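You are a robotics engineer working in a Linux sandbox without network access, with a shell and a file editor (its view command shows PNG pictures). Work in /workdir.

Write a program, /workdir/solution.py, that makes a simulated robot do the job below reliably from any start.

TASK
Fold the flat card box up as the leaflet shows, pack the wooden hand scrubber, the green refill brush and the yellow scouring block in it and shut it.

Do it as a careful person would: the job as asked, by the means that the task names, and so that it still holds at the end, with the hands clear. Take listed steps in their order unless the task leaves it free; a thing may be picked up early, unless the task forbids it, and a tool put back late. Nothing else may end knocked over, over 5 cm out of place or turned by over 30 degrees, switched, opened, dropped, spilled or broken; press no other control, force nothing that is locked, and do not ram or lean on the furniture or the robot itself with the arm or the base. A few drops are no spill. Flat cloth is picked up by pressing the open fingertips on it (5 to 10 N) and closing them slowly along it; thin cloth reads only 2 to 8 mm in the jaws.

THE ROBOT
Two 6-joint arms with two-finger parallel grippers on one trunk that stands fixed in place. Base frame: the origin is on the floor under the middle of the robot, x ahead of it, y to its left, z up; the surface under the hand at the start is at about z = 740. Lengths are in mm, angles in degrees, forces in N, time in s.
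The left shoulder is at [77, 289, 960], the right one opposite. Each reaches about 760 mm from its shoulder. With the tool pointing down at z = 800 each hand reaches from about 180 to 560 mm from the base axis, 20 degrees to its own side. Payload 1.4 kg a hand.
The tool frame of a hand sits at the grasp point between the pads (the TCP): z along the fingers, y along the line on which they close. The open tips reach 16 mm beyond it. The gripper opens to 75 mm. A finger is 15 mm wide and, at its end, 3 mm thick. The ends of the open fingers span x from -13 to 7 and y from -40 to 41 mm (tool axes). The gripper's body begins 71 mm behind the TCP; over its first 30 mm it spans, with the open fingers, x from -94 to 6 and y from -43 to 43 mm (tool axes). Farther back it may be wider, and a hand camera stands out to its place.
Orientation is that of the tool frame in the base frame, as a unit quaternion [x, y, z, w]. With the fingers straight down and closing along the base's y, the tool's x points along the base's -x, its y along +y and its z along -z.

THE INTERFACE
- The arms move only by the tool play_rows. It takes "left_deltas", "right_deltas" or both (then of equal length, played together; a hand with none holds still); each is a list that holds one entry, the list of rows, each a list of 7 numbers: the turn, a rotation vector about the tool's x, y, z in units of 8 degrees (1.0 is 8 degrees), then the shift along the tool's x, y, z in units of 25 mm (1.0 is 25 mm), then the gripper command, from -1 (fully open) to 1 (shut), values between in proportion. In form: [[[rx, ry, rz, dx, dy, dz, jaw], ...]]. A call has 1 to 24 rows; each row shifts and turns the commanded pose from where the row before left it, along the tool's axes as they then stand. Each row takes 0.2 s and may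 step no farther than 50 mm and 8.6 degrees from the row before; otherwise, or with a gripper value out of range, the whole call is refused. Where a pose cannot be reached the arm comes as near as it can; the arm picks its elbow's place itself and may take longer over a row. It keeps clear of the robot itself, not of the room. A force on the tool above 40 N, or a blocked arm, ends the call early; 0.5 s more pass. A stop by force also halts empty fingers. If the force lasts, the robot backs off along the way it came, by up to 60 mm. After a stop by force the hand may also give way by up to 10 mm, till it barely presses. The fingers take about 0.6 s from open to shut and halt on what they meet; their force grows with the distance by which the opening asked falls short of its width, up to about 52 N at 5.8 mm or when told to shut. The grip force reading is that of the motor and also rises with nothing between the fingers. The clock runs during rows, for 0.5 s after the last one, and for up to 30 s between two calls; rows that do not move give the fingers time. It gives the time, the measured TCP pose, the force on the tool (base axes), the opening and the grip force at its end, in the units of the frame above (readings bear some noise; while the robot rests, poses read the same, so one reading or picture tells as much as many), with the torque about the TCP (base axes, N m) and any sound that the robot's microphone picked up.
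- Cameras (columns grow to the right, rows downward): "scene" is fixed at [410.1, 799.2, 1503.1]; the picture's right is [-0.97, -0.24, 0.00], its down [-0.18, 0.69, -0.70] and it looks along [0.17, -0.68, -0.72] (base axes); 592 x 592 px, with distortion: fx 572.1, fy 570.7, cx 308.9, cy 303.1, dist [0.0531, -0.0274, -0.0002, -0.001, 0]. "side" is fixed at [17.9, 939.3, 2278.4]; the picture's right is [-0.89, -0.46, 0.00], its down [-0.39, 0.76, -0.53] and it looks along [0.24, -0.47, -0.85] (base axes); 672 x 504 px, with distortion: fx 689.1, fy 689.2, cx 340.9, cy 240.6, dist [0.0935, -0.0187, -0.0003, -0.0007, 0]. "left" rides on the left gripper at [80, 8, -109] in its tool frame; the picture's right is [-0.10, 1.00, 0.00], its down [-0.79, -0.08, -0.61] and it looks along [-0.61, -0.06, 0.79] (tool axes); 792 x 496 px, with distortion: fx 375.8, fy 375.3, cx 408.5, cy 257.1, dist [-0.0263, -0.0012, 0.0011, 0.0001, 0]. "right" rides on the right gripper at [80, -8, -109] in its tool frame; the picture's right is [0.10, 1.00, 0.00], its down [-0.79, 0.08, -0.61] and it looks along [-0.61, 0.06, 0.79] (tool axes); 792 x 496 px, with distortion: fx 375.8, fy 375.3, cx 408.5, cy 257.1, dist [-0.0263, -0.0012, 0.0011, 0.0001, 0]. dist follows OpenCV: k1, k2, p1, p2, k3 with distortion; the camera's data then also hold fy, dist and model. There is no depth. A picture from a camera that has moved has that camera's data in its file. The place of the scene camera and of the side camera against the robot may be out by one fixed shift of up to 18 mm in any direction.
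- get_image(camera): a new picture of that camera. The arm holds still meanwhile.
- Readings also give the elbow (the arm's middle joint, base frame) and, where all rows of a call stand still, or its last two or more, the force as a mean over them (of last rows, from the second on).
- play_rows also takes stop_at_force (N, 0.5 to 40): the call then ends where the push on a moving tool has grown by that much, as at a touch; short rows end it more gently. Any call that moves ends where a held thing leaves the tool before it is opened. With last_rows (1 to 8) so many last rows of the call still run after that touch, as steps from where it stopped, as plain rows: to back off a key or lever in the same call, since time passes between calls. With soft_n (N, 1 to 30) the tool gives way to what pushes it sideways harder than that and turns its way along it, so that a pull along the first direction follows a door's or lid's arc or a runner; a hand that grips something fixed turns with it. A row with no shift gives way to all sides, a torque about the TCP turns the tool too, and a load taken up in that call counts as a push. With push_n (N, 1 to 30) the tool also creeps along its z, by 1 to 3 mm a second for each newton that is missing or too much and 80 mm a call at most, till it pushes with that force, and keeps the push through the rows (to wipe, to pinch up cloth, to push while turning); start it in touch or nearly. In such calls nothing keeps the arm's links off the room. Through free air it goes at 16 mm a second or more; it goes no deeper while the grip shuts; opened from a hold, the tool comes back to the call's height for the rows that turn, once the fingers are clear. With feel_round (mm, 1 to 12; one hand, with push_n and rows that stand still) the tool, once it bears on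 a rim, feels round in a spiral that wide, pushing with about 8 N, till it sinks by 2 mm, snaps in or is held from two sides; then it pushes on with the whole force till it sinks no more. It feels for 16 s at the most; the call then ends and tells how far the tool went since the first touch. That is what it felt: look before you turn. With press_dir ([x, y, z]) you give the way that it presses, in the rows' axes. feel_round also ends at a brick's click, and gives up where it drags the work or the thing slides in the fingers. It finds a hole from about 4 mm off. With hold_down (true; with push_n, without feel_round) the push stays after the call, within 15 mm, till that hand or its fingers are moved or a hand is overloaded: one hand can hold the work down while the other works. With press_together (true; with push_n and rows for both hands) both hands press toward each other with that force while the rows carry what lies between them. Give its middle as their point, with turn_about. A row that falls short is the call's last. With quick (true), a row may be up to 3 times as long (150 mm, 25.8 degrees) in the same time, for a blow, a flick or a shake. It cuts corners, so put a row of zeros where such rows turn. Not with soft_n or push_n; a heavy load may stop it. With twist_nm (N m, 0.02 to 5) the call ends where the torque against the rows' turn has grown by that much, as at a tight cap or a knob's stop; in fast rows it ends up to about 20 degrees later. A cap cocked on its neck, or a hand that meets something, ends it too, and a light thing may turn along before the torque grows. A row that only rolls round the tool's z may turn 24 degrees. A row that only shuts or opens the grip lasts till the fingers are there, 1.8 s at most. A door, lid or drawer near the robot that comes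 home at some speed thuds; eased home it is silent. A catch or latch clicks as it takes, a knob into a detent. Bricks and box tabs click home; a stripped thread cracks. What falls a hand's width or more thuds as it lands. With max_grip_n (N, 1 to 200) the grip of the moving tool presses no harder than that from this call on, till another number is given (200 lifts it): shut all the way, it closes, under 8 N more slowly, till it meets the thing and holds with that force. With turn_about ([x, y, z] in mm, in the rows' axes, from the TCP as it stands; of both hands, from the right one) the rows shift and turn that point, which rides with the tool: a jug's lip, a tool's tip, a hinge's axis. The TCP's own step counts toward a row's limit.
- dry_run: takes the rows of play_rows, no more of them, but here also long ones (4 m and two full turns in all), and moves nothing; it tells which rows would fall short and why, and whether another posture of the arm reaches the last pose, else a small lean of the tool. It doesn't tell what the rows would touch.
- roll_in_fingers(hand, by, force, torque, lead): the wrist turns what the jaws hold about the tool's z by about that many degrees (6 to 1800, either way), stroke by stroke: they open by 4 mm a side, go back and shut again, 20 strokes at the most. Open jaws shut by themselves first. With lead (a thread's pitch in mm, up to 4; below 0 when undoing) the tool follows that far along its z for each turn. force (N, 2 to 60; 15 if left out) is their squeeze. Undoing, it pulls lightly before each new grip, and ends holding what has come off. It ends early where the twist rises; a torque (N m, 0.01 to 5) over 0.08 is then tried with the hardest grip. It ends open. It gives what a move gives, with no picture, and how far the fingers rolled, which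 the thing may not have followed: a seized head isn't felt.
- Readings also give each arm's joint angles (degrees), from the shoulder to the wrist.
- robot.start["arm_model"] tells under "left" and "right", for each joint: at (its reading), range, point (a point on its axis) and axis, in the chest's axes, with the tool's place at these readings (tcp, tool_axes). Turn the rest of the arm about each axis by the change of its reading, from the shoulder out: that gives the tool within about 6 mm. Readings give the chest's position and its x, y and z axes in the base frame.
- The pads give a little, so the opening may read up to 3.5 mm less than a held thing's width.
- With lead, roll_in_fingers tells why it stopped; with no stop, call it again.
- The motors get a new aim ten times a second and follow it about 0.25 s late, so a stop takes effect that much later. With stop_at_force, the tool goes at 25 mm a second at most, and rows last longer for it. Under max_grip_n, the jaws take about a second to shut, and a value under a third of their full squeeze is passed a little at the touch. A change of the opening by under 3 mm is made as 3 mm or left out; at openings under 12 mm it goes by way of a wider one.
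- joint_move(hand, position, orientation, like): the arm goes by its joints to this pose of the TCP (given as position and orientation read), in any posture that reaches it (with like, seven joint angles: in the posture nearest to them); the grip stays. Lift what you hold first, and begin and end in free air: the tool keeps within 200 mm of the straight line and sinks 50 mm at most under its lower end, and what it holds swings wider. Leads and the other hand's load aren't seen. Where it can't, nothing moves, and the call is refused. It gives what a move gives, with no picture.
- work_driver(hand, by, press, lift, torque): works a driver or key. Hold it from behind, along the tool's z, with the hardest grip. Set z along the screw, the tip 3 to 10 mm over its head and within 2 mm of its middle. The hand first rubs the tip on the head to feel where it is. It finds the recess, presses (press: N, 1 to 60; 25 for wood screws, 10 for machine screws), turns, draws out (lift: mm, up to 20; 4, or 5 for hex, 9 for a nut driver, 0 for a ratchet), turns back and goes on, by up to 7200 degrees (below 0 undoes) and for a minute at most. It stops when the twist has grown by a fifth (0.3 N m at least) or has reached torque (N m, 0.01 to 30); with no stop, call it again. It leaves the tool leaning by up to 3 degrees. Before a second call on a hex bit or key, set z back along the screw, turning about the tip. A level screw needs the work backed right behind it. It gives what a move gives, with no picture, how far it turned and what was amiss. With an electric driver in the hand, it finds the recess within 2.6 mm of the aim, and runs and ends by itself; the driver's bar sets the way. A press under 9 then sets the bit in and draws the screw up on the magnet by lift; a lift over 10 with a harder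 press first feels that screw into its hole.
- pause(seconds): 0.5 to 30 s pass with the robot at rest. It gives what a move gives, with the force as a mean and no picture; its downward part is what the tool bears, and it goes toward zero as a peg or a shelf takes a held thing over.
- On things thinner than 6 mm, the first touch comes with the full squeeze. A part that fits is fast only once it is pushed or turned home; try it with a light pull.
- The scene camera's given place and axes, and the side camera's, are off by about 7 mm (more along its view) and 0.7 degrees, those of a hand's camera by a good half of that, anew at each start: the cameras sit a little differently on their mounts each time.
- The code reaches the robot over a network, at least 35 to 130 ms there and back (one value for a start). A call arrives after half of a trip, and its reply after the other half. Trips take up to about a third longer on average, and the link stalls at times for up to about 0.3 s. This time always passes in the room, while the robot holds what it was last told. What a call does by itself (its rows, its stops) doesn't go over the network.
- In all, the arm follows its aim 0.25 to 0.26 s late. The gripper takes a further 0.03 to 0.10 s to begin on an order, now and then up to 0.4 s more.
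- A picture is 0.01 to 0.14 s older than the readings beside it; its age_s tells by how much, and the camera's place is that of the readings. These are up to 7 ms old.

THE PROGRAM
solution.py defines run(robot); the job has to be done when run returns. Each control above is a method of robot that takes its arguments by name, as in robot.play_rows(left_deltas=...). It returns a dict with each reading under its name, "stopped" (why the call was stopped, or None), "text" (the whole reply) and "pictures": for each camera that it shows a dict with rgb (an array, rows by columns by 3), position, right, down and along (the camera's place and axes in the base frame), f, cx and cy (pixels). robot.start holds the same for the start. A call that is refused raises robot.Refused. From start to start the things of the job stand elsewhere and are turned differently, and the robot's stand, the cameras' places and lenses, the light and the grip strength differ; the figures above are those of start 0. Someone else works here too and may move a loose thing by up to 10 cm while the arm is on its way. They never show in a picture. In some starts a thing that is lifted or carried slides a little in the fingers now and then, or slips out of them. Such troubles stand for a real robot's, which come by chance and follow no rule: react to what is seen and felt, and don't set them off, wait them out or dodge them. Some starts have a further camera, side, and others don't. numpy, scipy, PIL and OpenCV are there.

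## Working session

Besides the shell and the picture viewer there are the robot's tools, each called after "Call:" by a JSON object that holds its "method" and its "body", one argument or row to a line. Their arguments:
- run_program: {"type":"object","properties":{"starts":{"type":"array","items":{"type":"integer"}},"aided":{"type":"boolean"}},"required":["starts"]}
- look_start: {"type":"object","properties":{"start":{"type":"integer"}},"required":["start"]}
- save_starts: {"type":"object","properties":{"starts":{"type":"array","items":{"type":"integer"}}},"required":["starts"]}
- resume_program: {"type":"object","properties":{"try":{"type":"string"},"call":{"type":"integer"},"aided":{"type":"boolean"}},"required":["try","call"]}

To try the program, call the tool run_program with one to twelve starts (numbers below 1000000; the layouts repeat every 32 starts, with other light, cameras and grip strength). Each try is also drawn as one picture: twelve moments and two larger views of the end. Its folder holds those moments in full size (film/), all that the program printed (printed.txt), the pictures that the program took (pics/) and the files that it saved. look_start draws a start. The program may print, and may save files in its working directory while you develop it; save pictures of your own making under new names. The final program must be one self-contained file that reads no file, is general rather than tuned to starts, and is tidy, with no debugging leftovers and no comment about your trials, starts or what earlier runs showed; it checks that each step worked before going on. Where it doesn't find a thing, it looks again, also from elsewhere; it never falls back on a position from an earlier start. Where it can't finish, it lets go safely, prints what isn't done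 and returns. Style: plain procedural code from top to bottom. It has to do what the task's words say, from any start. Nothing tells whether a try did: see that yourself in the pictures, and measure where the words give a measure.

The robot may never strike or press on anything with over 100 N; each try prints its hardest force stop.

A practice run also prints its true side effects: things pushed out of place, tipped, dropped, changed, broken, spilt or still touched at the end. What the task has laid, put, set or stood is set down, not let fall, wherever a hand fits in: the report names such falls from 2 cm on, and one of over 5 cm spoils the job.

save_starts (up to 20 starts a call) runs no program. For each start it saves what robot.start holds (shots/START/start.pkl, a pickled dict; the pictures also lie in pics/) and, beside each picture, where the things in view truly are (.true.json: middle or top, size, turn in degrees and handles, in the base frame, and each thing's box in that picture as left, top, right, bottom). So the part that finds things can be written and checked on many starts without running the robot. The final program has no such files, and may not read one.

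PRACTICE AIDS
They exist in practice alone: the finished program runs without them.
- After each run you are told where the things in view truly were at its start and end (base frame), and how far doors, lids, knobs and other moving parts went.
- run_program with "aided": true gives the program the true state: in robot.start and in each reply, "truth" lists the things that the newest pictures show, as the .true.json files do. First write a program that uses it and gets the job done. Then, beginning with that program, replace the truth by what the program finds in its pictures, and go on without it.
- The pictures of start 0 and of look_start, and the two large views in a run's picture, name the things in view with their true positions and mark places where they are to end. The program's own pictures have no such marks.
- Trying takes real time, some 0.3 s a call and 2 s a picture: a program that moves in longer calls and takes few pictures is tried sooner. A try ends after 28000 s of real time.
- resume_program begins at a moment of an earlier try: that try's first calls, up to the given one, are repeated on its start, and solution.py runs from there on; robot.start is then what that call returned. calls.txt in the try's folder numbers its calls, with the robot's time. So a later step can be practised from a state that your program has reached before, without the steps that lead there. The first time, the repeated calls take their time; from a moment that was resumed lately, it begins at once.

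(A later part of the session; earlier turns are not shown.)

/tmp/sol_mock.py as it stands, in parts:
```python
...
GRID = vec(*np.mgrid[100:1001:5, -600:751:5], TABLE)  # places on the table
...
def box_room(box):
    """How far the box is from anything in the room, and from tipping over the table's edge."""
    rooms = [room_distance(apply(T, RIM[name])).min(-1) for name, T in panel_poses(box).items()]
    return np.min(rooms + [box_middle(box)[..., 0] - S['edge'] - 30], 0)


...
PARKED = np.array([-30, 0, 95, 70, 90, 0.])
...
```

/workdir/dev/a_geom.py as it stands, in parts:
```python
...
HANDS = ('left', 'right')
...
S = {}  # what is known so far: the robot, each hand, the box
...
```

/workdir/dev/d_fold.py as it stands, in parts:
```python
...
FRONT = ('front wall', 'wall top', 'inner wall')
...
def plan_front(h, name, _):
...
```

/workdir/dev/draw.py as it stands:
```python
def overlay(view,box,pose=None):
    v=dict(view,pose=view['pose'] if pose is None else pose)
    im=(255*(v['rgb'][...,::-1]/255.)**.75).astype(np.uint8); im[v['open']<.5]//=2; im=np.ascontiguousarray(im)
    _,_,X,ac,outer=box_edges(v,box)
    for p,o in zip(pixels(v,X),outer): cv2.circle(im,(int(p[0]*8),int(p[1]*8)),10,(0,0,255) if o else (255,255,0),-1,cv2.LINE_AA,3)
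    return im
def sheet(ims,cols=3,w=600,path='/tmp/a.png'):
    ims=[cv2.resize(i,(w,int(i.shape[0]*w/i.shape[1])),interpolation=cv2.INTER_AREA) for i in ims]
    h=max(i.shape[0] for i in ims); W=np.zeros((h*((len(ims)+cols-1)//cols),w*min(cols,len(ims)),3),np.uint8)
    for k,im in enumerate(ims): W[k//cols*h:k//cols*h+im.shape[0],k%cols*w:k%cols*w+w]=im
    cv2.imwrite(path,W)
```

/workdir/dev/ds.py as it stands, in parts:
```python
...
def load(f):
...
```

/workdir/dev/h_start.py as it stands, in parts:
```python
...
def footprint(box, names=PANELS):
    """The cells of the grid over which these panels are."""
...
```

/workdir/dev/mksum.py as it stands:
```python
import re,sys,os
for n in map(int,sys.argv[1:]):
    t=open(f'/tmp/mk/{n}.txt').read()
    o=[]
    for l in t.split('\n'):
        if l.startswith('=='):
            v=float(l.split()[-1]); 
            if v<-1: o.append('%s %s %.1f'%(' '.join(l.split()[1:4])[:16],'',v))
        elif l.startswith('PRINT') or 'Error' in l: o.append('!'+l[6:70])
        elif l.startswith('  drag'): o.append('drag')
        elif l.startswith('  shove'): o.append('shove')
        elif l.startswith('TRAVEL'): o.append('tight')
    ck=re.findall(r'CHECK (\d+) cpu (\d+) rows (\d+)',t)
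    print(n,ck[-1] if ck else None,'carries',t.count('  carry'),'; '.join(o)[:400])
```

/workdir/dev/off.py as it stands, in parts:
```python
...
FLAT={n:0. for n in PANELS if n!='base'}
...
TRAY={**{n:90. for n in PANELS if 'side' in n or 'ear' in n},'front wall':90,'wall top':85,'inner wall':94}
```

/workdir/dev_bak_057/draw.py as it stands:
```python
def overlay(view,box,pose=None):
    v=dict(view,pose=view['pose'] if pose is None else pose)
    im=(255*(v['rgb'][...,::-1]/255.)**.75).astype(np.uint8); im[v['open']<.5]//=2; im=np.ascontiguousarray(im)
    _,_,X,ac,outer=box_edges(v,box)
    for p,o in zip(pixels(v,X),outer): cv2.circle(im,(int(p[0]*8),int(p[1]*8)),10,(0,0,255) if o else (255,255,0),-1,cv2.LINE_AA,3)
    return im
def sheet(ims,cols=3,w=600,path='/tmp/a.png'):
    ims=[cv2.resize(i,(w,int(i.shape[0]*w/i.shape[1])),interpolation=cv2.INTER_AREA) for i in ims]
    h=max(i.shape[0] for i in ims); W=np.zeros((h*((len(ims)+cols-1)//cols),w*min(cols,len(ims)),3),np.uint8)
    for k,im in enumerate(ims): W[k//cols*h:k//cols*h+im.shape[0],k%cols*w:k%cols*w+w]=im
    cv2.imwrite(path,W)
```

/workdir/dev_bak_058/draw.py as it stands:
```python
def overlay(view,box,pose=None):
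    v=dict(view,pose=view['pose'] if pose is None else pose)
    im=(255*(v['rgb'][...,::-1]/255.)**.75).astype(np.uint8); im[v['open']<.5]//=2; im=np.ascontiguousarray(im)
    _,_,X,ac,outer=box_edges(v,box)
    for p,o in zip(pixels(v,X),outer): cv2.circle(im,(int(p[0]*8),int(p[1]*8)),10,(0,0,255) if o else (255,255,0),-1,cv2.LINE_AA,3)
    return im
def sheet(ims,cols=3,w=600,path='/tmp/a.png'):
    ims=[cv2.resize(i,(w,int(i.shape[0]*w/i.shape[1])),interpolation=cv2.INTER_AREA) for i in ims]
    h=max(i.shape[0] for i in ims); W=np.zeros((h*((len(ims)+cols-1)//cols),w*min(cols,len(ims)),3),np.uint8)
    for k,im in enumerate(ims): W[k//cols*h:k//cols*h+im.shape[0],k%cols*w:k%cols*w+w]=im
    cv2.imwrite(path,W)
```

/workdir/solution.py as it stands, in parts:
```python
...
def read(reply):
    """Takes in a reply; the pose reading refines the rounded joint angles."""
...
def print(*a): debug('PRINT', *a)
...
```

```bash
cd /workdir/dev; cat h_start.py i_items.py
```

```text
# ---------------------------------------------------------------- learning the hands' errors and the room

FINGER_OUTLINE = np.array([(10.43, 65.19, -67.67), (8.59, 44.35, -12.76), (8.06, 39.81, 15.39), (6.82, 37.48, 15.48),
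                           (-4.24, 37.41, 15.2), (-38.49, 37.6, -28.85)])  # open jaws, tool frame
FINGER_SPANS = [(.35, .9, 8), (.1, .92, 8), (.35, .65, 2), (.2, .8, 4), (.05, .6, 8)]
CAL_SPREAD = np.array([.6, .6, .6, 3, 2, 3, 12, 12, 8, 1.5, 1.5, 1.5])
CAL_VIEWS = [  # point of the blank; the camera's lean ahead, lean to its own side, roll and distance
    ((0, 60), (-10, 30, 0, 330)), ((-40, -40), (10, 5, -60, 220)), ((40, 120), (-35, 15, 50, 220)),
    ((0, 60), (0, 55, 40, 380)), ((0, 140), (20, 35, -20, 230)), ((40, -30), (-25, -15, 10, 220)),
    ((0, 40), (-35, 40, -50, 270))]


def fit_mount(view, mount):
    """The camera's pose in the tool frame, from the open fingers' outline, and the share of that which was found."""
    ways = np.repeat(np.diff(FINGER_OUTLINE, axis=0), [n for *_, n in FINGER_SPANS], 0)
    X = np.vstack([np.linspace(a + (b - a) * t0, a + (b - a) * t1, n)
                   for a, b, (t0, t1, n) in zip(FINGER_OUTLINE, FINGER_OUTLINE[1:], FINGER_SPANS)])
    sign = np.repeat([1, -1], len(X))
    X, ways = np.vstack([X, X * [1, -1, 1]]), np.vstack([ways, ways * [1, -1, 1]])
    grey, x = cv2.GaussianBlur(view['rgb'].mean(2), (0, 0), .7), np.zeros(6)
    for reach in (30, 15, 8, 5, 3, 3):
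        poses = np.array([nudge(x + step, mount[:3, 3]) @ mount for step in np.eye(7, 6, -1) * .1])
        at, *moved = pixels(view, X, poses)
        normal = (pixels(view, X + ways / 100, poses[0]) - at)[:, ::-1] * [-1, 1]
        normal *= (sign / norm(normal))[:, None]
        offsets = np.arange(-reach - 1.5, reach + 1.6, .25)
        level = sample(grey, at[:, None] + offsets[:, None] * normal[:, None])
        inside, outside = level[:, :-12], level[:, 12:]
        miss, top = peak((outside - inside) * (inside < np.maximum(60, .6 * outside)), offsets[6:-6])
        J = ((np.array(moved) - at) * normal).sum(-1).T * 10
        x += robust_step(J[top > 18], miss[top > 18], max(reach / 3, 1), .5, -x, np.repeat([10, .5], 3))[0]
    return np.mean((top > 18) & (np.abs(miss) < .7)), nudge(x, mount[:3, 3]) @ mount


def find_blank(views):
    """The flat blank's state, wherever it lies, and the number of its outline's points that were found."""
    def found(box):
        return sum(fit_box([view], locate_box([view], box, 50, 10), {}, (15, 3), WIDE)[3][0].sum() for view in views)

    flat = dict.fromkeys(['tip', *list(PANELS)[1:]], 0.)
    boxes = [locate_box(views, dict(flat, x=430, y=100, yaw=yaw), 275, 40) for yaw in (0, 90, 180, -90)]
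    return max(((box, found(box)) for box in boxes), key=second)


def viewpoint(h, points, wanted, other=None):
    """Joint angles that show the camera these points, as near as can be to the wanted leans, roll and distance."""
    points = np.reshape(points, (-1, 3))
    wanted = np.r_[np.multiply(wanted, [1, SIDE[h], SIDE[h], 1]), 20]

    def poses(P):
        return shift(points.mean(0)) @ leaning(P) @ shift(vec(0, 0, -P[..., 3])) @ ry(P[..., 4]) @ shift(-S[h]['mount'][:3, 3])

    def score(P):
        q, X = joints(h, poses(P)), apply(inv(poses(P) @ S[h]['mount']), points)
        across, down = np.abs(X[..., 0] / X[..., 2]), X[..., 1] / X[..., 2]
        beside_fingers = across - .1 - .7 * down
        shown = np.clip(np.min([.98 - across, down + .64, .28 - down, beside_fingers], 0) / .05, -1, 1).mean(1)
        return (3 * merit(q, clearance(h, q, 75, other=other), 50) + 10 * shown
                - (((P - wanted) / (30, 30, 60, 80, 10))**2).sum(1))

    return joints(h, poses(search(score, wanted - [45, 45, 130, 20, 12], wanted + [45, 45, 130, 150, 12])[0]))


def fit_arms(sightings):
    """Fits both arms' errors and the blank's place to sightings of hand, joints, camera pose over the blank and its
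    covariance. Gives the sightings' misses in standard deviations."""
    noise, about = np.diag(np.repeat([1.2, .35], 3)**2), shift([0, 0, 150])

    def misses(x):
        B, cal, rows = blank_pose(dict(zip(PLACE, x[24:]))), dict(left=x[:12], right=x[12:24]), []
        for h, q, camera, covariance in sightings:
            D = inv(B @ camera @ about) @ true_pose(h, q, cal[h]) @ S[h]['mount'] @ about
            rows.append(np.linalg.solve(np.linalg.cholesky(covariance + noise), np.r_[D[:3, 3], turn_of(D)]))
        return np.array(rows)

    x = np.r_[S['left']['cal'], S['right']['cal'], [S['box'][key] for key in PLACE]]
    x = least_squares(lambda x: np.r_[misses(x).ravel(), x[:24] / np.tile(CAL_SPREAD, 2)], x, loss='soft_l1').x
    S['left']['cal'], S['right']['cal'] = x[:12], x[12:24]
    S['box'].update(zip(PLACE, x[24:]))
    return np.abs(misses(x)).max(1)


def calibrate():
    """Looks at the flat blank from many postures. Gives the views, or None if they disagree."""
    sightings, views, best = [], [], {h: 0 for h in HANDS}
    for h, series in (('left', CAL_VIEWS[:3]), ('right', CAL_VIEWS), ('left', CAL_VIEWS[3:])):
        park(OTHER[h])
        for point, wanted in series:
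            travel(h, viewpoint(h, apply(blank_pose(), [*point, 0]), wanted), 75)
            view = take_view(h)
            share, mount = fit_mount(view, inv(read_pose(h)) @ camera_pose(view))
            if share > best[h]:
                best[h], S[h]['mount'] = share, mount
            fits = [fit_box([view], box, {}, (15, 3), WIDE) for box in (S['box'], locate_box([view], S['box'], 100, 30))]
            box, (camera,), covariance, (found,) = max(fits, key=lambda fit: fit[3][0].sum())
            debug('  cal view', h, found.sum(), len(found), np.sqrt(np.diag(covariance)), 'mount', round(share, 2))
            if found.sum() > max(40, .6 * len(found)):
                sightings.append((h, view['q'], inv(blank_pose(box)) @ camera, covariance))
                views.append(dict(view, rgb=None, tone=None))
                misses = fit_arms(sightings)
    enough = all(sum(view['hand'] == h for view in views) >= 4 for h in HANDS)
    debug('cal', S['left']['cal'], S['right']['cal'], len(views), misses)
    if enough and (misses > 4).sum() < 3:
        return [dict(view, pose=blank_pose() @ camera) for view, (_, _, camera, _), miss in zip(views, sightings, misses) if miss < 4]


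def footprint(box, names=PANELS):
    """The cells of the grid over which these panels are."""
    cells = np.zeros(GRID.shape[:2], np.uint8)
    for name, T in panel_poses(box).items():
        if name in names:
            corners = apply(T, [(*corner, 0) for corner in PANELS[name][3]])
            cv2.fillConvexPoly(cells, cell_of(corners)[:, ::-1].round().astype(np.int32), 1)
    return cells > 0


def survey(views):
    """Maps the table's near edge and how far each place is from anything but bare table."""
    blank = footprint(S['box'])
    near = distance_transform_edt(~blank) * 5
    tints = []
    for view in views:
        at, eye = pixels(view, GRID), view['pose'][:3, 3]
        warm = sample(view['warm'], at)
        shown = (sample(view['open'], at) > .99) & (sample(view['light'], at) > 3.5) & (norm(GRID - eye) < 2.7 * (eye[2] - TABLE))
        ring = shown & (near > 15) & (near < 90) & (GRID[..., 0] > 330)
        if ring.sum() > 100:
            tints.append(np.ma.array(warm - np.percentile(warm[ring], 70), mask=~shown))
    tint = np.ma.median(np.ma.array(tints), 0)
    wood = np.ma.masked_where((near < 15) | (np.abs(GRID[..., 1] - 75) > 400), tint > -.07)
    rows = binary_opening(wood.filled(False).sum(1) > np.maximum(.4 * wood.count(1), 15), iterations=2)
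    S['edge'] = GRID[rows.argmax(), 0, 0]
    free = (near < 6) | (GRID[..., 0] < S['edge'] + 15)
    bare = binary_opening(binary_closing((np.abs(tint + .02) < .1).filled(False) | free), iterations=6) | free
    low = np.min([norm(GRID - S[name][:3, 3]) for name in ITEMS], 0) < 140
    S['clutter'] = [(height, np.maximum(distance_transform_edt(free) * 5 - 5, 0)) for height, free in ((26, bare), (60, bare | low))]
    debug('edge', S['edge'])


def start_up(robot):
    S.update(robot=robot, attempt=0, clicks=0, clutter=[], edge=0, loose=set(), unsure=[], seated=False, packed={})
    for h in HANDS:
        S[h] = dict(cal=np.zeros(12), load=np.zeros(6), gap=75)
    read(robot.start)
    pictures = robot.start['pictures']
    for h in HANDS:
        S[h].update(command=S[h]['q'], mount=inv(read_pose(h)) @ camera_pose(pictures[h]))
    views = [make_view(pictures[camera], camera_pose(pictures[camera])) for camera in ('scene', 'left')]
    for _ in range(3):
        S['box'], found = find_blank(views)
        debug('blank', found, [round(S['box'][key]) for key in PLACE])
        views = found > 120 and calibrate()
        if views:
            break
        for h in HANDS:
            travel(h, viewpoint(h, (430, 100 * SIDE[h], TABLE), (-10, 25, 0, 380), other_arm(h)))
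        scene = take_picture('scene')
        views = [make_view(scene, camera_pose(scene)), take_view('left'), take_view('right')]
    else:
        raise Setback('the flat box was not found')
    new = []
    for name in ITEMS:
        new += find_item(name, new)
    for h, y in (('right', -120), ('left', 250)):
        park(OTHER[h])
        travel(h, viewpoint(h, vec([200, 200, 400, 400], y + np.array([-130, 130, -130, 130]), TABLE), (0, 10, 0, 380)), 0)
        new.append(take_view(h))
    scene = take_picture('scene')
    survey(views + new + [make_view(scene, camera_pose(scene))])


# ---------------------------------------------------------------- finding the things to pack

def prism(length, width, bottom, top):
    """The corners of a block, or points round a disc where length and width are the same."""
    a = np.arange(0, 360, 20)
    plan = vec(cosd(a), sind(a)) if length == width else np.array([(1, 1), (1, -1), (-1, -1), (-1, 1)])
    return np.vstack([np.c_[plan * [length / 2, width / 2], np.full(len(plan), z)] for z in (bottom, top)])


ITEMS = {  # width, the part that stands out in a picture, place and turn in the box
    'yellow scouring block': (45, prism(75, 45, 0, 20), (-41, 4), 90),
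    'green refill brush': (49, prism(48, 48, 0, 20), (26, 33), 0),
    'wooden hand scrubber': (32, prism(70, 24, 14, 20), (35, -20), 0)}


def patches(view, name, floor):
    """The pixels and the middle of each patch of about a thing's size that is dark like the scrubber's bristles,
    or yellow-green like the other two things."""
    shown = view['open'] > .99
    if 'scrubber' in name:
        light = np.where(shown, view['light'], np.median(view['light'][shown]))
        contrast = (cv2.medianBlur((light * 45).astype(np.uint8), 151) / 45 - light) / .4
    else:
        contrast = (view['tone'] - np.median(view['tone'][shown])) / .15
    places = GRID[(norm(GRID - [430, 0, TABLE]) < 470) & (GRID[..., 0] < 760)]
    at = pixels(view, places + (floor - TABLE + 12) * UP)
    for level in (.65, 1, 1.4):
        marks = binary_opening(binary_fill_holes((contrast > level) & shown), iterations=2)
        labels = cv2.connectedComponents(marks.astype(np.uint8))[1]
        on_table = map_coordinates(labels, [at[..., 1], at[..., 0]], order=0)
        areas = np.bincount(on_table) * 25 / np.ptp(ITEMS[name][1][:, :2], axis=0).prod()
        for label in np.flatnonzero((areas > .45) & (areas < 2.4)):
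            yield *np.nonzero(labels == label), places[on_table == label, :2].mean(0)


def spot_item(view, name, floor=TABLE + 4):
    """How well the best patch of a view has the thing's shape, and the thing's pose there."""
    corners, best = ITEMS[name][1], (0, None)
    for rows, columns, (x, y) in patches(view, name, floor):
        origin = np.array([columns.min(), rows.min()]) - 30
        patch = np.zeros((np.ptp(rows) + 60, np.ptp(columns) + 60), np.uint8)
        patch[rows - origin[1], columns - origin[0]] = 1

        def poses(P):
            return shift(vec(P[..., 0], P[..., 1], floor)) @ rz(P[..., 2])

        def overlap(outline):
            hull = cv2.convexHull(((outline - origin) * 16).astype(np.int32))
            drawn = cv2.fillConvexPoly(0 * patch, hull, 1, shift=4)
            return np.count_nonzero(drawn & patch) / np.count_nonzero(drawn | patch)

        P, share = search(lambda P: np.array([overlap(outline) for outline in pixels(view, apply(poses(P), corners))]),
                          (x - 8, y - 8, -100), (x + 8, y + 8, 100))
        whole = sample(view['open'], pixels(view, apply(poses(P), corners * 1.1))).min() > .99
        best = max(best, (share if whole else min(share, .75), poses(P)), key=first)
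    return best


def find_item(name, views=()):
    """Finds a thing in these views, or else in new ones: of whatever looked like it, and of more and more of the
    table. Gives the new views."""
    places = [(S[name][:3, 3], (-15, 10, 0, 290))] if name in S else []
    places += [((440, -170, TABLE), (-15, 10, roll, 440)) for roll in (0, 70)]
    places += [((x, y, TABLE), (-15, 15, roll, 400)) for x, y, roll in ((580, -150, 0), (300, -200, -50), (430, 150, 0))]
    new, seen = [], []
    while True:
        share, pose = max((spot_item(view, name) for view in new[-1:] or views), key=first, default=(0, None))
        debug('spot', name, round(share, 2), share and pose[:2, 3])
        if share > .8:
            S[name] = pose
            return new
        if share > .45 and len(seen) < 4 and all(norm(pose[:3, 3] - place) > 30 for place in seen):
            seen.append(pose[:3, 3])
            places.insert(0, (seen[-1], (-15, 10, 0, 330)))
        if not places:
            raise Setback(f'the {name} was not found')
        travel('right', viewpoint('right', *places.pop(0), other_arm('right')), 0)
        new.append(take_view('right'))
```

```bash
cd /workdir/dev; cat final.py b.sh; cat > astcheck.py <<'EOF'
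import ast, sys, builtins, collections
src=open('/workdir/solution.py').read(); t=ast.parse(src)
defs=set(); 
for n in t.body:
    if isinstance(n,ast.FunctionDef) or isinstance(n,ast.ClassDef): 
        if n.name in defs: print('dup',n.name)
        defs.add(n.name)
    elif isinstance(n,(ast.Import,ast.ImportFrom)):
        for a in n.names: defs.add(a.asname or a.name)
    else:
        for m in ast.walk(n):
            if isinstance(m,ast.Name) and isinstance(m.ctx,ast.Store): defs.add(m.id)
loads=collections.Counter(m.id for m in ast.walk(t) if isinstance(m,ast.Name) and isinstance(m.ctx,ast.Load))
print('unused globals',[d for d in defs if not loads[d]])
for f in t.body:
    if isinstance(f,ast.FunctionDef):
        st=set(); ld=set()
        for m in ast.walk(f):
            if isinstance(m,ast.Name): (st if isinstance(m.ctx,ast.Store) else ld).add(m.id)
            elif isinstance(m,ast.arg): st.add(m.arg)
            elif isinstance(m,ast.FunctionDef) and m is not f: st.add(m.name)
            elif isinstance(m,ast.ExceptHandler) and m.name: st.add(m.name)
        u=[x for x in st-ld if not x.startswith('_')]
        un=[x for x in ld-st-defs if not hasattr(builtins,x)]
        if u: print(f.name,'unused',u)
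        if un: print(f.name,'UNDEFINED',un)
EOF
python3 final.py; python3 astcheck.py; sleep 200; pgrep -f mock2
```

```text
# final.py : builds the finished program from the parts, without the debug lines
import re,subprocess
src=''.join(open('/workdir/dev/'+p).read() for p in open('/workdir/dev/parts.txt').read().split())
src=''.join(l for l in src.splitlines(True) if not re.match(r'\s*(debug\w*|show|checkpoint)\(',l))
head=open('/workdir/dev/head.txt').read()
open('/workdir/solution.py','w').write(head+src)
compile(src,'s','exec')
assert not re.search(r'debug|show\(|checkpoint|RESUME',src), re.findall(r'.*(?:debug|show\(|checkpoint|RESUME).*',src)
print(len(src.splitlines()),'lines; longest',max(map(len,src.splitlines())))
#!/bin/bash
# b.sh [STOP] [RUN STEP]   (env SHOWS=0 to skip the debug pictures)
cd /workdir/dev; r=None; [ -n "$2" ] && r="('$2', $3)"
{ cat $(cat parts.txt) harness.py; echo "STOP, RESUME, SHOWS = ${1:-None}, $r, ${SHOWS:-1}"; [ -n "$EXTRA" ] && cat $EXTRA; } > ../solution.py; python3 -m py_compile ../solution.py; python3 -m pyflakes ../solution.py 2>/dev/null
2020 lines; longest 146
unused globals ['run', '_']
15422
15640
15641
15642
15643
```

```bash
cd /workdir/dev; while pgrep -f mock2 >/dev/null; do sleep 5; done; python3 mksum.py 17 18 19 21 22 25; ./b.sh
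```

```text
17 ('3', '61', '1639') carries 3 drag; right back ear  -1.5; !the front wall is out of reach; !the front wall is out of reach; !the front wall is out of reach; !the front wall is out of reach; !the front wall is out of reach; !the front wall is out of reach; !the front wall is out of reach; !the front wall is out of reach; !the front wall is out of reach; !the front wall is out of reach; !the front wall could not be folded. Not d
18 ('10', '49', '4226') carries 4 pack yellow scou  -4.0; shove
19 ('10', '63', '4360') carries 5 drag; tight
21 ('10', '52', '4373') carries 5 pack yellow scou  -1.9; shove; pack yellow scou  -1.2
22 ('10', '68', '4257') carries 6 drag
25 ('10', '53', '4292') carries 5 drag; pack wooden hand  -8.8; shove
```

```bash
cd /workdir/dev; grep -v "^    \|^ \[" /tmp/mk/17.txt | cut -c1-170 | sed -n 1,90p
```

```text
  in place left side -1.16
  place [470.  260.  -84.3] -1.29
  place [450.  320.  -84.3] -1.83
  place [490.  320.  -84.3] -2.12
  place [430.  260.  -84.3] -0.84
  drag left [-17.   0.  -0.] [-0.  39.9 49.1] -0.0
== right side 151 right [ 16.   15.   -0.2 -25.   37.9] -0.84
  in place left side -1.05
  place [405 200 -79] -0.59
  route [430.  260.  -84.3] [405 200 -79] [ 0.1 -0.9 -1.4] [52. 47. 45. 40. 40. 35. 30. 30. 25. 25. 25. 20.]
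  carry left right side [30.  -0.2 -0.1 -0.5] 2 -0.0
== left side 151 left [ 8.   0.   0.5 -0.3 38.1] -0.59
CHECK 1 cpu 17 rows 634
== left back ear 160 left [ -2.3  32.4  67.2   5.4  -7.7 -50.1] -0.5
== right front ear 160 right [ 12.8 -44.3 142.3 -15.3   4.9   5.2] -0.65
  in place left front ear -1.0
  place [405 200 -79] -1.0
  place [365 200 -79] -1.67
  place [445 200 -79] -1.0
  place [385 240 -87] -1.3
  place [425 240 -87] -1.19
  place [345 160 -71] -2.25
  place [385 240 -71] -1.52
  place [425 240 -71] -1.36
  place [405 280 -95] -1.5
  place [345 240 -87] -2.08
== left front ear 160 left [ -3.4  31.1  88.8 -36.6 -27.8 -39.7] -1.0
  in place right back ear -2.02
  place [405 200 -79] -2.02
  place [365 200 -79] -1.67
  place [445 200 -79] -2.04
  place [385 240 -87] -1.46
  place [425 240 -87] -2.48
  place [345 160 -71] -2.25
  place [385 240 -71] -1.62
  place [425 240 -71] -2.0
  place [405 280 -95] -1.7
  place [345 240 -87] -2.08
  route [405. 200. -79.] [385 240 -87] [-0.3 -1.1  0.2] [20. 20. 25. 25. 25. 25. 25. 30. 30. 30. 30. 30.]
  carry left left side [30.  -0.1  0.2  0.5] 2 -0.0
== right back ear 160 left [-10.9 -21.2 -80.8  13.2  -0.6 120. ] -1.46
CHECK 2 cpu 60 rows 1516
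== left side 93 left left side [30.  -0.1  0.2  0.5] -0.0
== right side 93 left right side [30.   0.3  0.1 -0.4] -0.0
CHECK 3 cpu 61 rows 1639
  in place front wall -17.09
  place [380 260   8] -4.48
  place [320 180 -24] -6.69
  place [340 260   0] -2.66
  place [380 280  -8] -3.62
  place [340 240 -24] -4.69
  place [340 260  16] -4.25
  place [420 280   0] -4.93
  place [380 280 -24] -3.79
  place [380 280  24] -4.72
  place [420 280  16] -6.01
  route [385. 240. -87.] [340 260   0] [-13.1  29.8  26. ] [68. 64. 51. 44. 31. 20. 20. 25. 25. 20. 20. 13.]
  carry left right side [30.  -0.2 -0.1 -0.5] 4 -0.0
PRINT the front wall is out of reach
  in place front wall -2.66
  place [380 260   8] -4.49
  place [320 180 -24] -6.69
  place [340 260   0] -2.66
  place [380 280  -8] -3.64
  place [340 240 -24] -4.69
  place [340 260  16] -4.25
  place [420 280   0] -4.96
  place [380 280 -24] -3.68
  place [380 280  24] -4.71
  place [420 280  16] -6.02
PRINT the front wall is out of reach
  in place front wall -2.67
  place [380 260   8] -4.49
  place [320 180 -24] -6.69
  place [340 260   0] -2.67
  place [380 280  -8] -3.65
  place [340 240 -24] -4.69
  place [340 260  16] -4.25
  place [420 280   0] -5.11
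  place [380 280 -24] -3.66
  place [380 280  24] -4.72
  place [420 280  16] -6.02
PRINT the front wall is out of reach
  in place front wall -2.68
  place [380 260   8] -4.49
  place [320 180 -24] -6.69
  place [340 260   0] -2.68
  place [380 280  -8] -3.71
  place [340 240 -24] -4.69
  place [340 260  16] -4.25
```

View /workdir/shots/17/pics/000_scene.png

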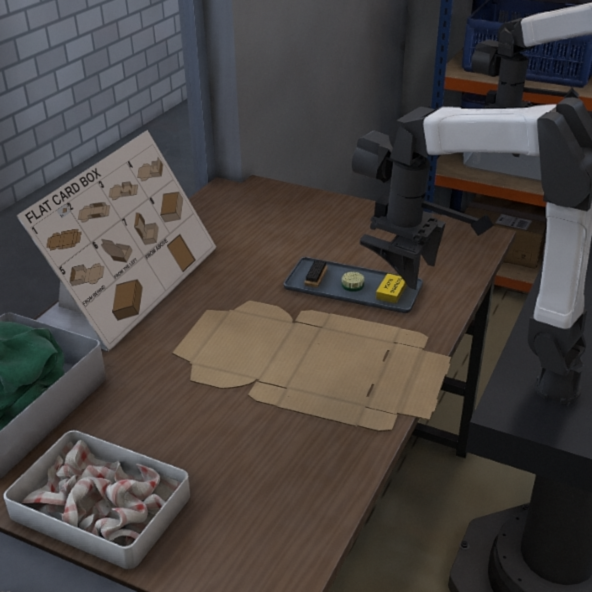

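```bash
cd /workdir/dev; cat off.py maps.py mk0.py; python3 - <<'EOF'
import json,glob
for n in range(32):
    T=json.load(open(glob.glob(f'/workdir/shots/{n}/pics/*scene*.true.json')[0]))
    T=T if isinstance(T,list) else T.get('things',T)
    t=[x for x in T if 'tray' in x['name']]
    print(n,[(x['name'],x.get('centre'),x.get('turn')) for x in t])
EOF
```

```text
import pickle,sys,time,builtins
debug=lambda *a,**k:builtins.print(*a,**k)
show=debug_reply=debug_views=debug_box=checkpoint=lambda *a,**k:None
exec(''.join(open('/workdir/dev/'+f).read() for f in open('/workdir/dev/parts.txt').read().split()+['draw.py']))
np.set_printoptions(suppress=True,precision=1,linewidth=200)
for h in HANDS: S[h]=dict(cal=np.zeros(12),q=np.array([-30,0,95,70,90,0.]),gap=0,load=np.zeros(6))
S.update(attempt=0,clutter=[],edge=0,clicks=0,loose=set(),unsure=[],reply={h+'_finger_gap':0 for h in HANDS})
FLAT={n:0. for n in PANELS if n!='base'}
S['box']=dict(x=400.,y=105.,yaw=-95.,tip=0.,**FLAT)
TRAY={**{n:90. for n in PANELS if 'side' in n or 'ear' in n},'front wall':90,'wall top':85,'inner wall':94}
exec(open('/workdir/dev/off.py').read())
import itertools,builtins
print=lambda *a,**k:None
F={n:0. for n in PANELS if n!='base'}
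SID={'left side':88,'right side':88,**{n:-15 for n in PANELS if 'ear' in n}}
def val(plan,name,st,hands=HANDS):
    S['box']=dict(F,tip=0,**st); return max((plan(h,name)[0],h[0]) for h in hands)
def out(*a): builtins.print(*a,flush=True)
if sys.argv[1]=='A':
  for yaw in (-120,-105,-90,-75,-60):
    for x in (350,400,450):
      o=''
      for y in (100,180,260):
        p=dict(x=x,y=y,yaw=yaw)
        r=[val(plan_side,h+' side',p) for h in HANDS]+[val(plan_ear,h+' '+e+' ear',dict(SID,**p)) for h in HANDS for e in ('front','back')]
        o+=' | '+' '.join('%3.0f%s'%(-10*max(v,-9.9),h) for v,h in r)
      out(yaw,x,o)
else:
  for yaw in (-45,-30,-15,0,15,30):
    for x in (350,400,450):
      out('front',yaw,x,' '.join('%3.0f%s'%(-10*max(v,-9.9),h) for y in (60,130,200,270) for v,h in [val(plan_front,'front wall',dict(TRAY,x=x,y=y,yaw=yaw,**dict.fromkeys(FRONT,0)))]))
  for yaw in (-110,-90,-70):
    for x in (260,300,340,380):
      o=''
      for y in (60,130,200,270):
        S['box']=dict(F,**TRAY); S['box'].update(x=x,y=y,yaw=yaw,tip=34,**{'back wall':34})
        o+=' | '+' '.join('%3.0f%s'%(-10*max(v,-9.9),h) for s in HANDS for v,h in [max((plan_side(g,s+' lid wing')[0],g[0]) for g in HANDS)])
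      out('wing',yaw,x,o)
  for yaw in (-30,-15,0,15):
    for x in (350,390,430):
      o=''
      for y in (60,130,200):
        p=dict(TRAY,x=x,y=y,yaw=yaw,**{'left lid wing':90,'right lid wing':90,'back wall':33})
        a=val(plan_flap,'lid flap',p,['left'])[0]; S['box'].update({'back wall':39,'lid':30,'lid flap':45})
        o+=' | %3.0f %3.0f'%(-10*max(a,-9.9),-10*max(plan_shut('left')[0],-9.9))
      out('flap/shut',yaw,x,o)
# synthetic checkpoints 0 for all layouts, from the start pictures and the truth
exec(open('/workdir/dev/off.py').read())
import os
from vlib import truth, boxpose
ims=[]
EDGES=[262,150,215,170,170,328,215,150,170,245,262,222,222,200,278,170,228,262,170,170,160,170,170,290,175,262,172,160,290,298,272,285]
for n in range(32):
    st=pickle.load(open(f'/workdir/shots/{n}/start.pkl','rb')); T=truth(n)
    S.update(attempt=0,clicks=0,clutter=[],edge=0,loose=set(),unsure=[],seated=False,packed={})
    for h in HANDS: S[h]=dict(cal=np.zeros(12),load=np.zeros(6),gap=75)
    read(st)
    for h in HANDS: S[h].update(command=S[h]['q'],mount=inv(read_pose(h))@camera_pose(st['pictures'][h]))
    x,y,yaw=boxpose(T); S['box']=dict(FLAT,tip=0.,x=x,y=y,yaw=np.degrees(yaw))
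    for name in ITEMS: S[name]=shift([*T[name]['centre'][:2],744])@rz(T[name]['yaw'])
    views=[make_view(p,camera_pose(p)) for p in st['pictures'].values()]
    survey(views); S['edge']=EDGES[n]
    seen=np.zeros(GRID.shape[:2],bool)
    for v in views[:]:
        if v['rgb'].shape[1]<790: seen|=sample(v['open'],pixels(v,GRID))>.99
    bare=(S['clutter'][0][1]>0); bare=distance_transform_edt(~bare)<=1.01
    near=distance_transform_edt(~footprint(S['box']))*5
    bare|=(distance_transform_edt(seen)<4)&(GRID[...,0]<640)&(np.abs(GRID[...,1])<450); bare|=near<22; bare|=(GRID[...,0]<420)&(np.abs(GRID[...,1]-75)<380)
    C=np.array([S[k][:3,3] for k in ITEMS]); u=np.linalg.svd(C-C.mean(0))[2][0]
    t=T.get('grey order tray'); F=shift([*t['centre'][:2],740])@rz(t['yaw']) if t else shift(C.mean(0))@rz(atand(u[1],u[0])+90)
    X=np.abs(apply(inv(F),GRID)); bare&=~((X[...,0]<66)&(X[...,1]<144))
    low=np.min([norm(GRID-S[name][:3,3]) for name in ITEMS],0)<140
    S['clutter']=[(height,np.maximum(distance_transform_edt(free)*5-5,0)) for height,free in ((26,bare),(60,bare|low))]
    os.makedirs(f'/workdir/runs/syn_start{n}',exist_ok=True)
    pickle.dump({k:v for k,v in S.items() if k!='reply'},open(f'/workdir/runs/syn_start{n}/ck_0.pkl','wb'))
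    a,b=[c[1]>0 for c in S['clutter']]
    im=np.zeros(a.shape+(3,),np.uint8); im[b]=(0,120,200); im[a]=(90,90,90); im[footprint(S['box'])]=(255,255,255); im[GRID[...,0]<S['edge']]//=2
    im=np.ascontiguousarray(im[::-1,::-1]); cv2.putText(im,'%d e%d'%(n,S['edge']),(4,16),0,.5,(0,255,0),1); ims.append(im)
cv2.imwrite('/tmp/maps.png',np.vstack([np.hstack(ims[i:i+6]+[ims[0]*0]*(6-len(ims[i:i+6]))) for i in range(0,32,6)]))
0 [('grey order tray', [443.0, -224.0, 746.0], None)]
1 [('grey order tray', [388.0, -247.0, 746.0], None)]
2 [('grey order tray', [551.0, -167.0, 746.0], None)]
3 [('grey order tray', [439.0, -106.0, 746.0], None)]
4 []
5 []
6 [('grey order tray', [494.0, -295.0, 746.0], None)]
7 [('grey order tray', [411.0, -244.0, 746.0], None)]
8 []
9 [('grey order tray', [401.0, -102.0, 746.0], None)]
10 []
11 []
12 [('grey order tray', [395.0, -254.0, 746.0], None)]
13 [('grey order tray', [350.0, -119.0, 746.0], None)]
14 [('grey order tray', [510.0, -147.0, 746.0], None)]
15 []
16 [('grey order tray', [524.0, -146.0, 746.0], None)]
17 [('grey order tray', [534.0, 3.0, 746.0], None)]
18 [('grey order tray', [299.0, -191.0, 746.0], None)]
19 [('grey order tray', [365.0, -168.0, 746.0], None)]
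20 [('grey order tray', [387.0, -238.0, 746.0], None)]
21 [('grey order tray', [269.0, -204.0, 746.0], None)]
22 []
23 [('grey order tray', [540.0, -190.0, 746.0], None)]
24 []
25 []
26 [('grey order tray', [341.0, -247.0, 746.0], None)]
27 [('grey order tray', [398.0, -190.0, 746.0], None)]
28 [('grey order tray', [442.0, -136.0, 746.0], None)]
29 []
30 [('grey order tray', [536.0, -153.0, 746.0], None)]
31 []
```

```bash
cd /workdir/dev; cat > m17.py <<'EOF'
exec(open('/workdir/dev/off.py').read())
n=sys.argv[1]
S.update(pickle.load(open(f'/workdir/runs/syn_start{n}/ck_0.pkl','rb')))
for h in HANDS: S[h]['q']=PARKED
a,b=[c[1]>0 for c in S['clutter']]
im=np.zeros(a.shape+(3,),np.uint8); im[b]=(0,120,200); im[a]=(90,90,90); im[footprint(S['box'])]=(255,255,255); im[GRID[...,0]<S['edge']]//=2
cv2.imwrite('/tmp/a.png',cv2.resize(np.ascontiguousarray(im[::-1,::-1]),None,fx=3,fy=3,interpolation=0))
for yaw in (-75,-60,-45,-30,-15,0,15,30):
  for x in (320,360,400,440,480):
    o=''
    for y in (100,140,180,220,260,300,340):
        S['box']=dict(FLAT,tip=0,**dict(TRAY,x=x,y=y,yaw=yaw,**dict.fromkeys(FRONT,0)))
        if box_room(S['box'])<10: o+='    .'; continue
        v,h=max((plan_front(h,'front wall',0)[0],h[0]) for h in HANDS)
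        o+=' %3.0f%s'%(-10*max(v,-9.9),h)
    print(yaw,x,o,flush=True)
EOF
time python3 m17.py 17
```

```text
-75 320     .    .  99r  99r  99l  99l  99l
-75 360     .    .  99r  99l  99l  99l  99l
-75 400     .    .  99r  99l  99l  99l  99l
-75 440     .    .    .  94l  94l  94l  94l
-75 480     .    .    .  35l  35l  35l  35l
-60 320     .  99r  99r  99r  99l  99l  99l
-60 360     .    .  99r  99l  99l  99l  99l
-60 400     .    .    .  99l  99l  99l  99l
-60 440     .    .    .  47l  47l  47l  47l
-60 480     .    .    .    .  36l  46l  51l
-45 320     .  99r  99r  99r  99l  99l  99l
-45 360     .    .    .  90l  90l  90l  90l
-45 400     .    .    .    .  49l  49l  49l
-45 440     .    .    .    .    .  56l  64l
-45 480     .    .    .    .    .  54l  99l
-30 320     .    .  86r  86l  86l  86l  86l
-30 360     .    .    .    .  47l  47l  47l
-30 400     .    .    .    .    .  43l  56l
-30 440     .    .    .    .    .  48l  99l
-30 480     .    .    .    .    .  60l  99l
-15 320     .    .    .  35r  26l  53l  57l
-15 360     .    .    .    .    .  38l  47l
-15 400     .    .    .    .    .  40l  50l
-15 440     .    .    .    .    .  38l  53l
-15 480     .    .    .    .    .  40l  99l
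0 320     .    .    .    .  29r  38l  43l
0 360     .    .    .    .  29r  37l  42l
0 400     .    .    .    .    .  37l  40l
0 440     .    .    .    .    .  37l  41l
0 480     .    .    .    .    .  23l  48l
15 320     .    .    .    .  21l  38r  36l
15 360     .    .    .    .  52l  48l  37l
15 400     .    .    .    .    .  36l  49l
15 440     .    .    .    .    .  65l  39l
15 480     .    .    .    .    .  69l  71l
30 320     .    .    .    .    .    .    .
30 360     .    .    .    .    .  40l  38l
30 400     .    .    .    .    .  59l  49l
30 440     .    .    .    .    .  91l  69l
30 480     .    .    .    .    .  99r  99l
real	1m31.102s
user	1m28.685s
sys	0m0.889s
```

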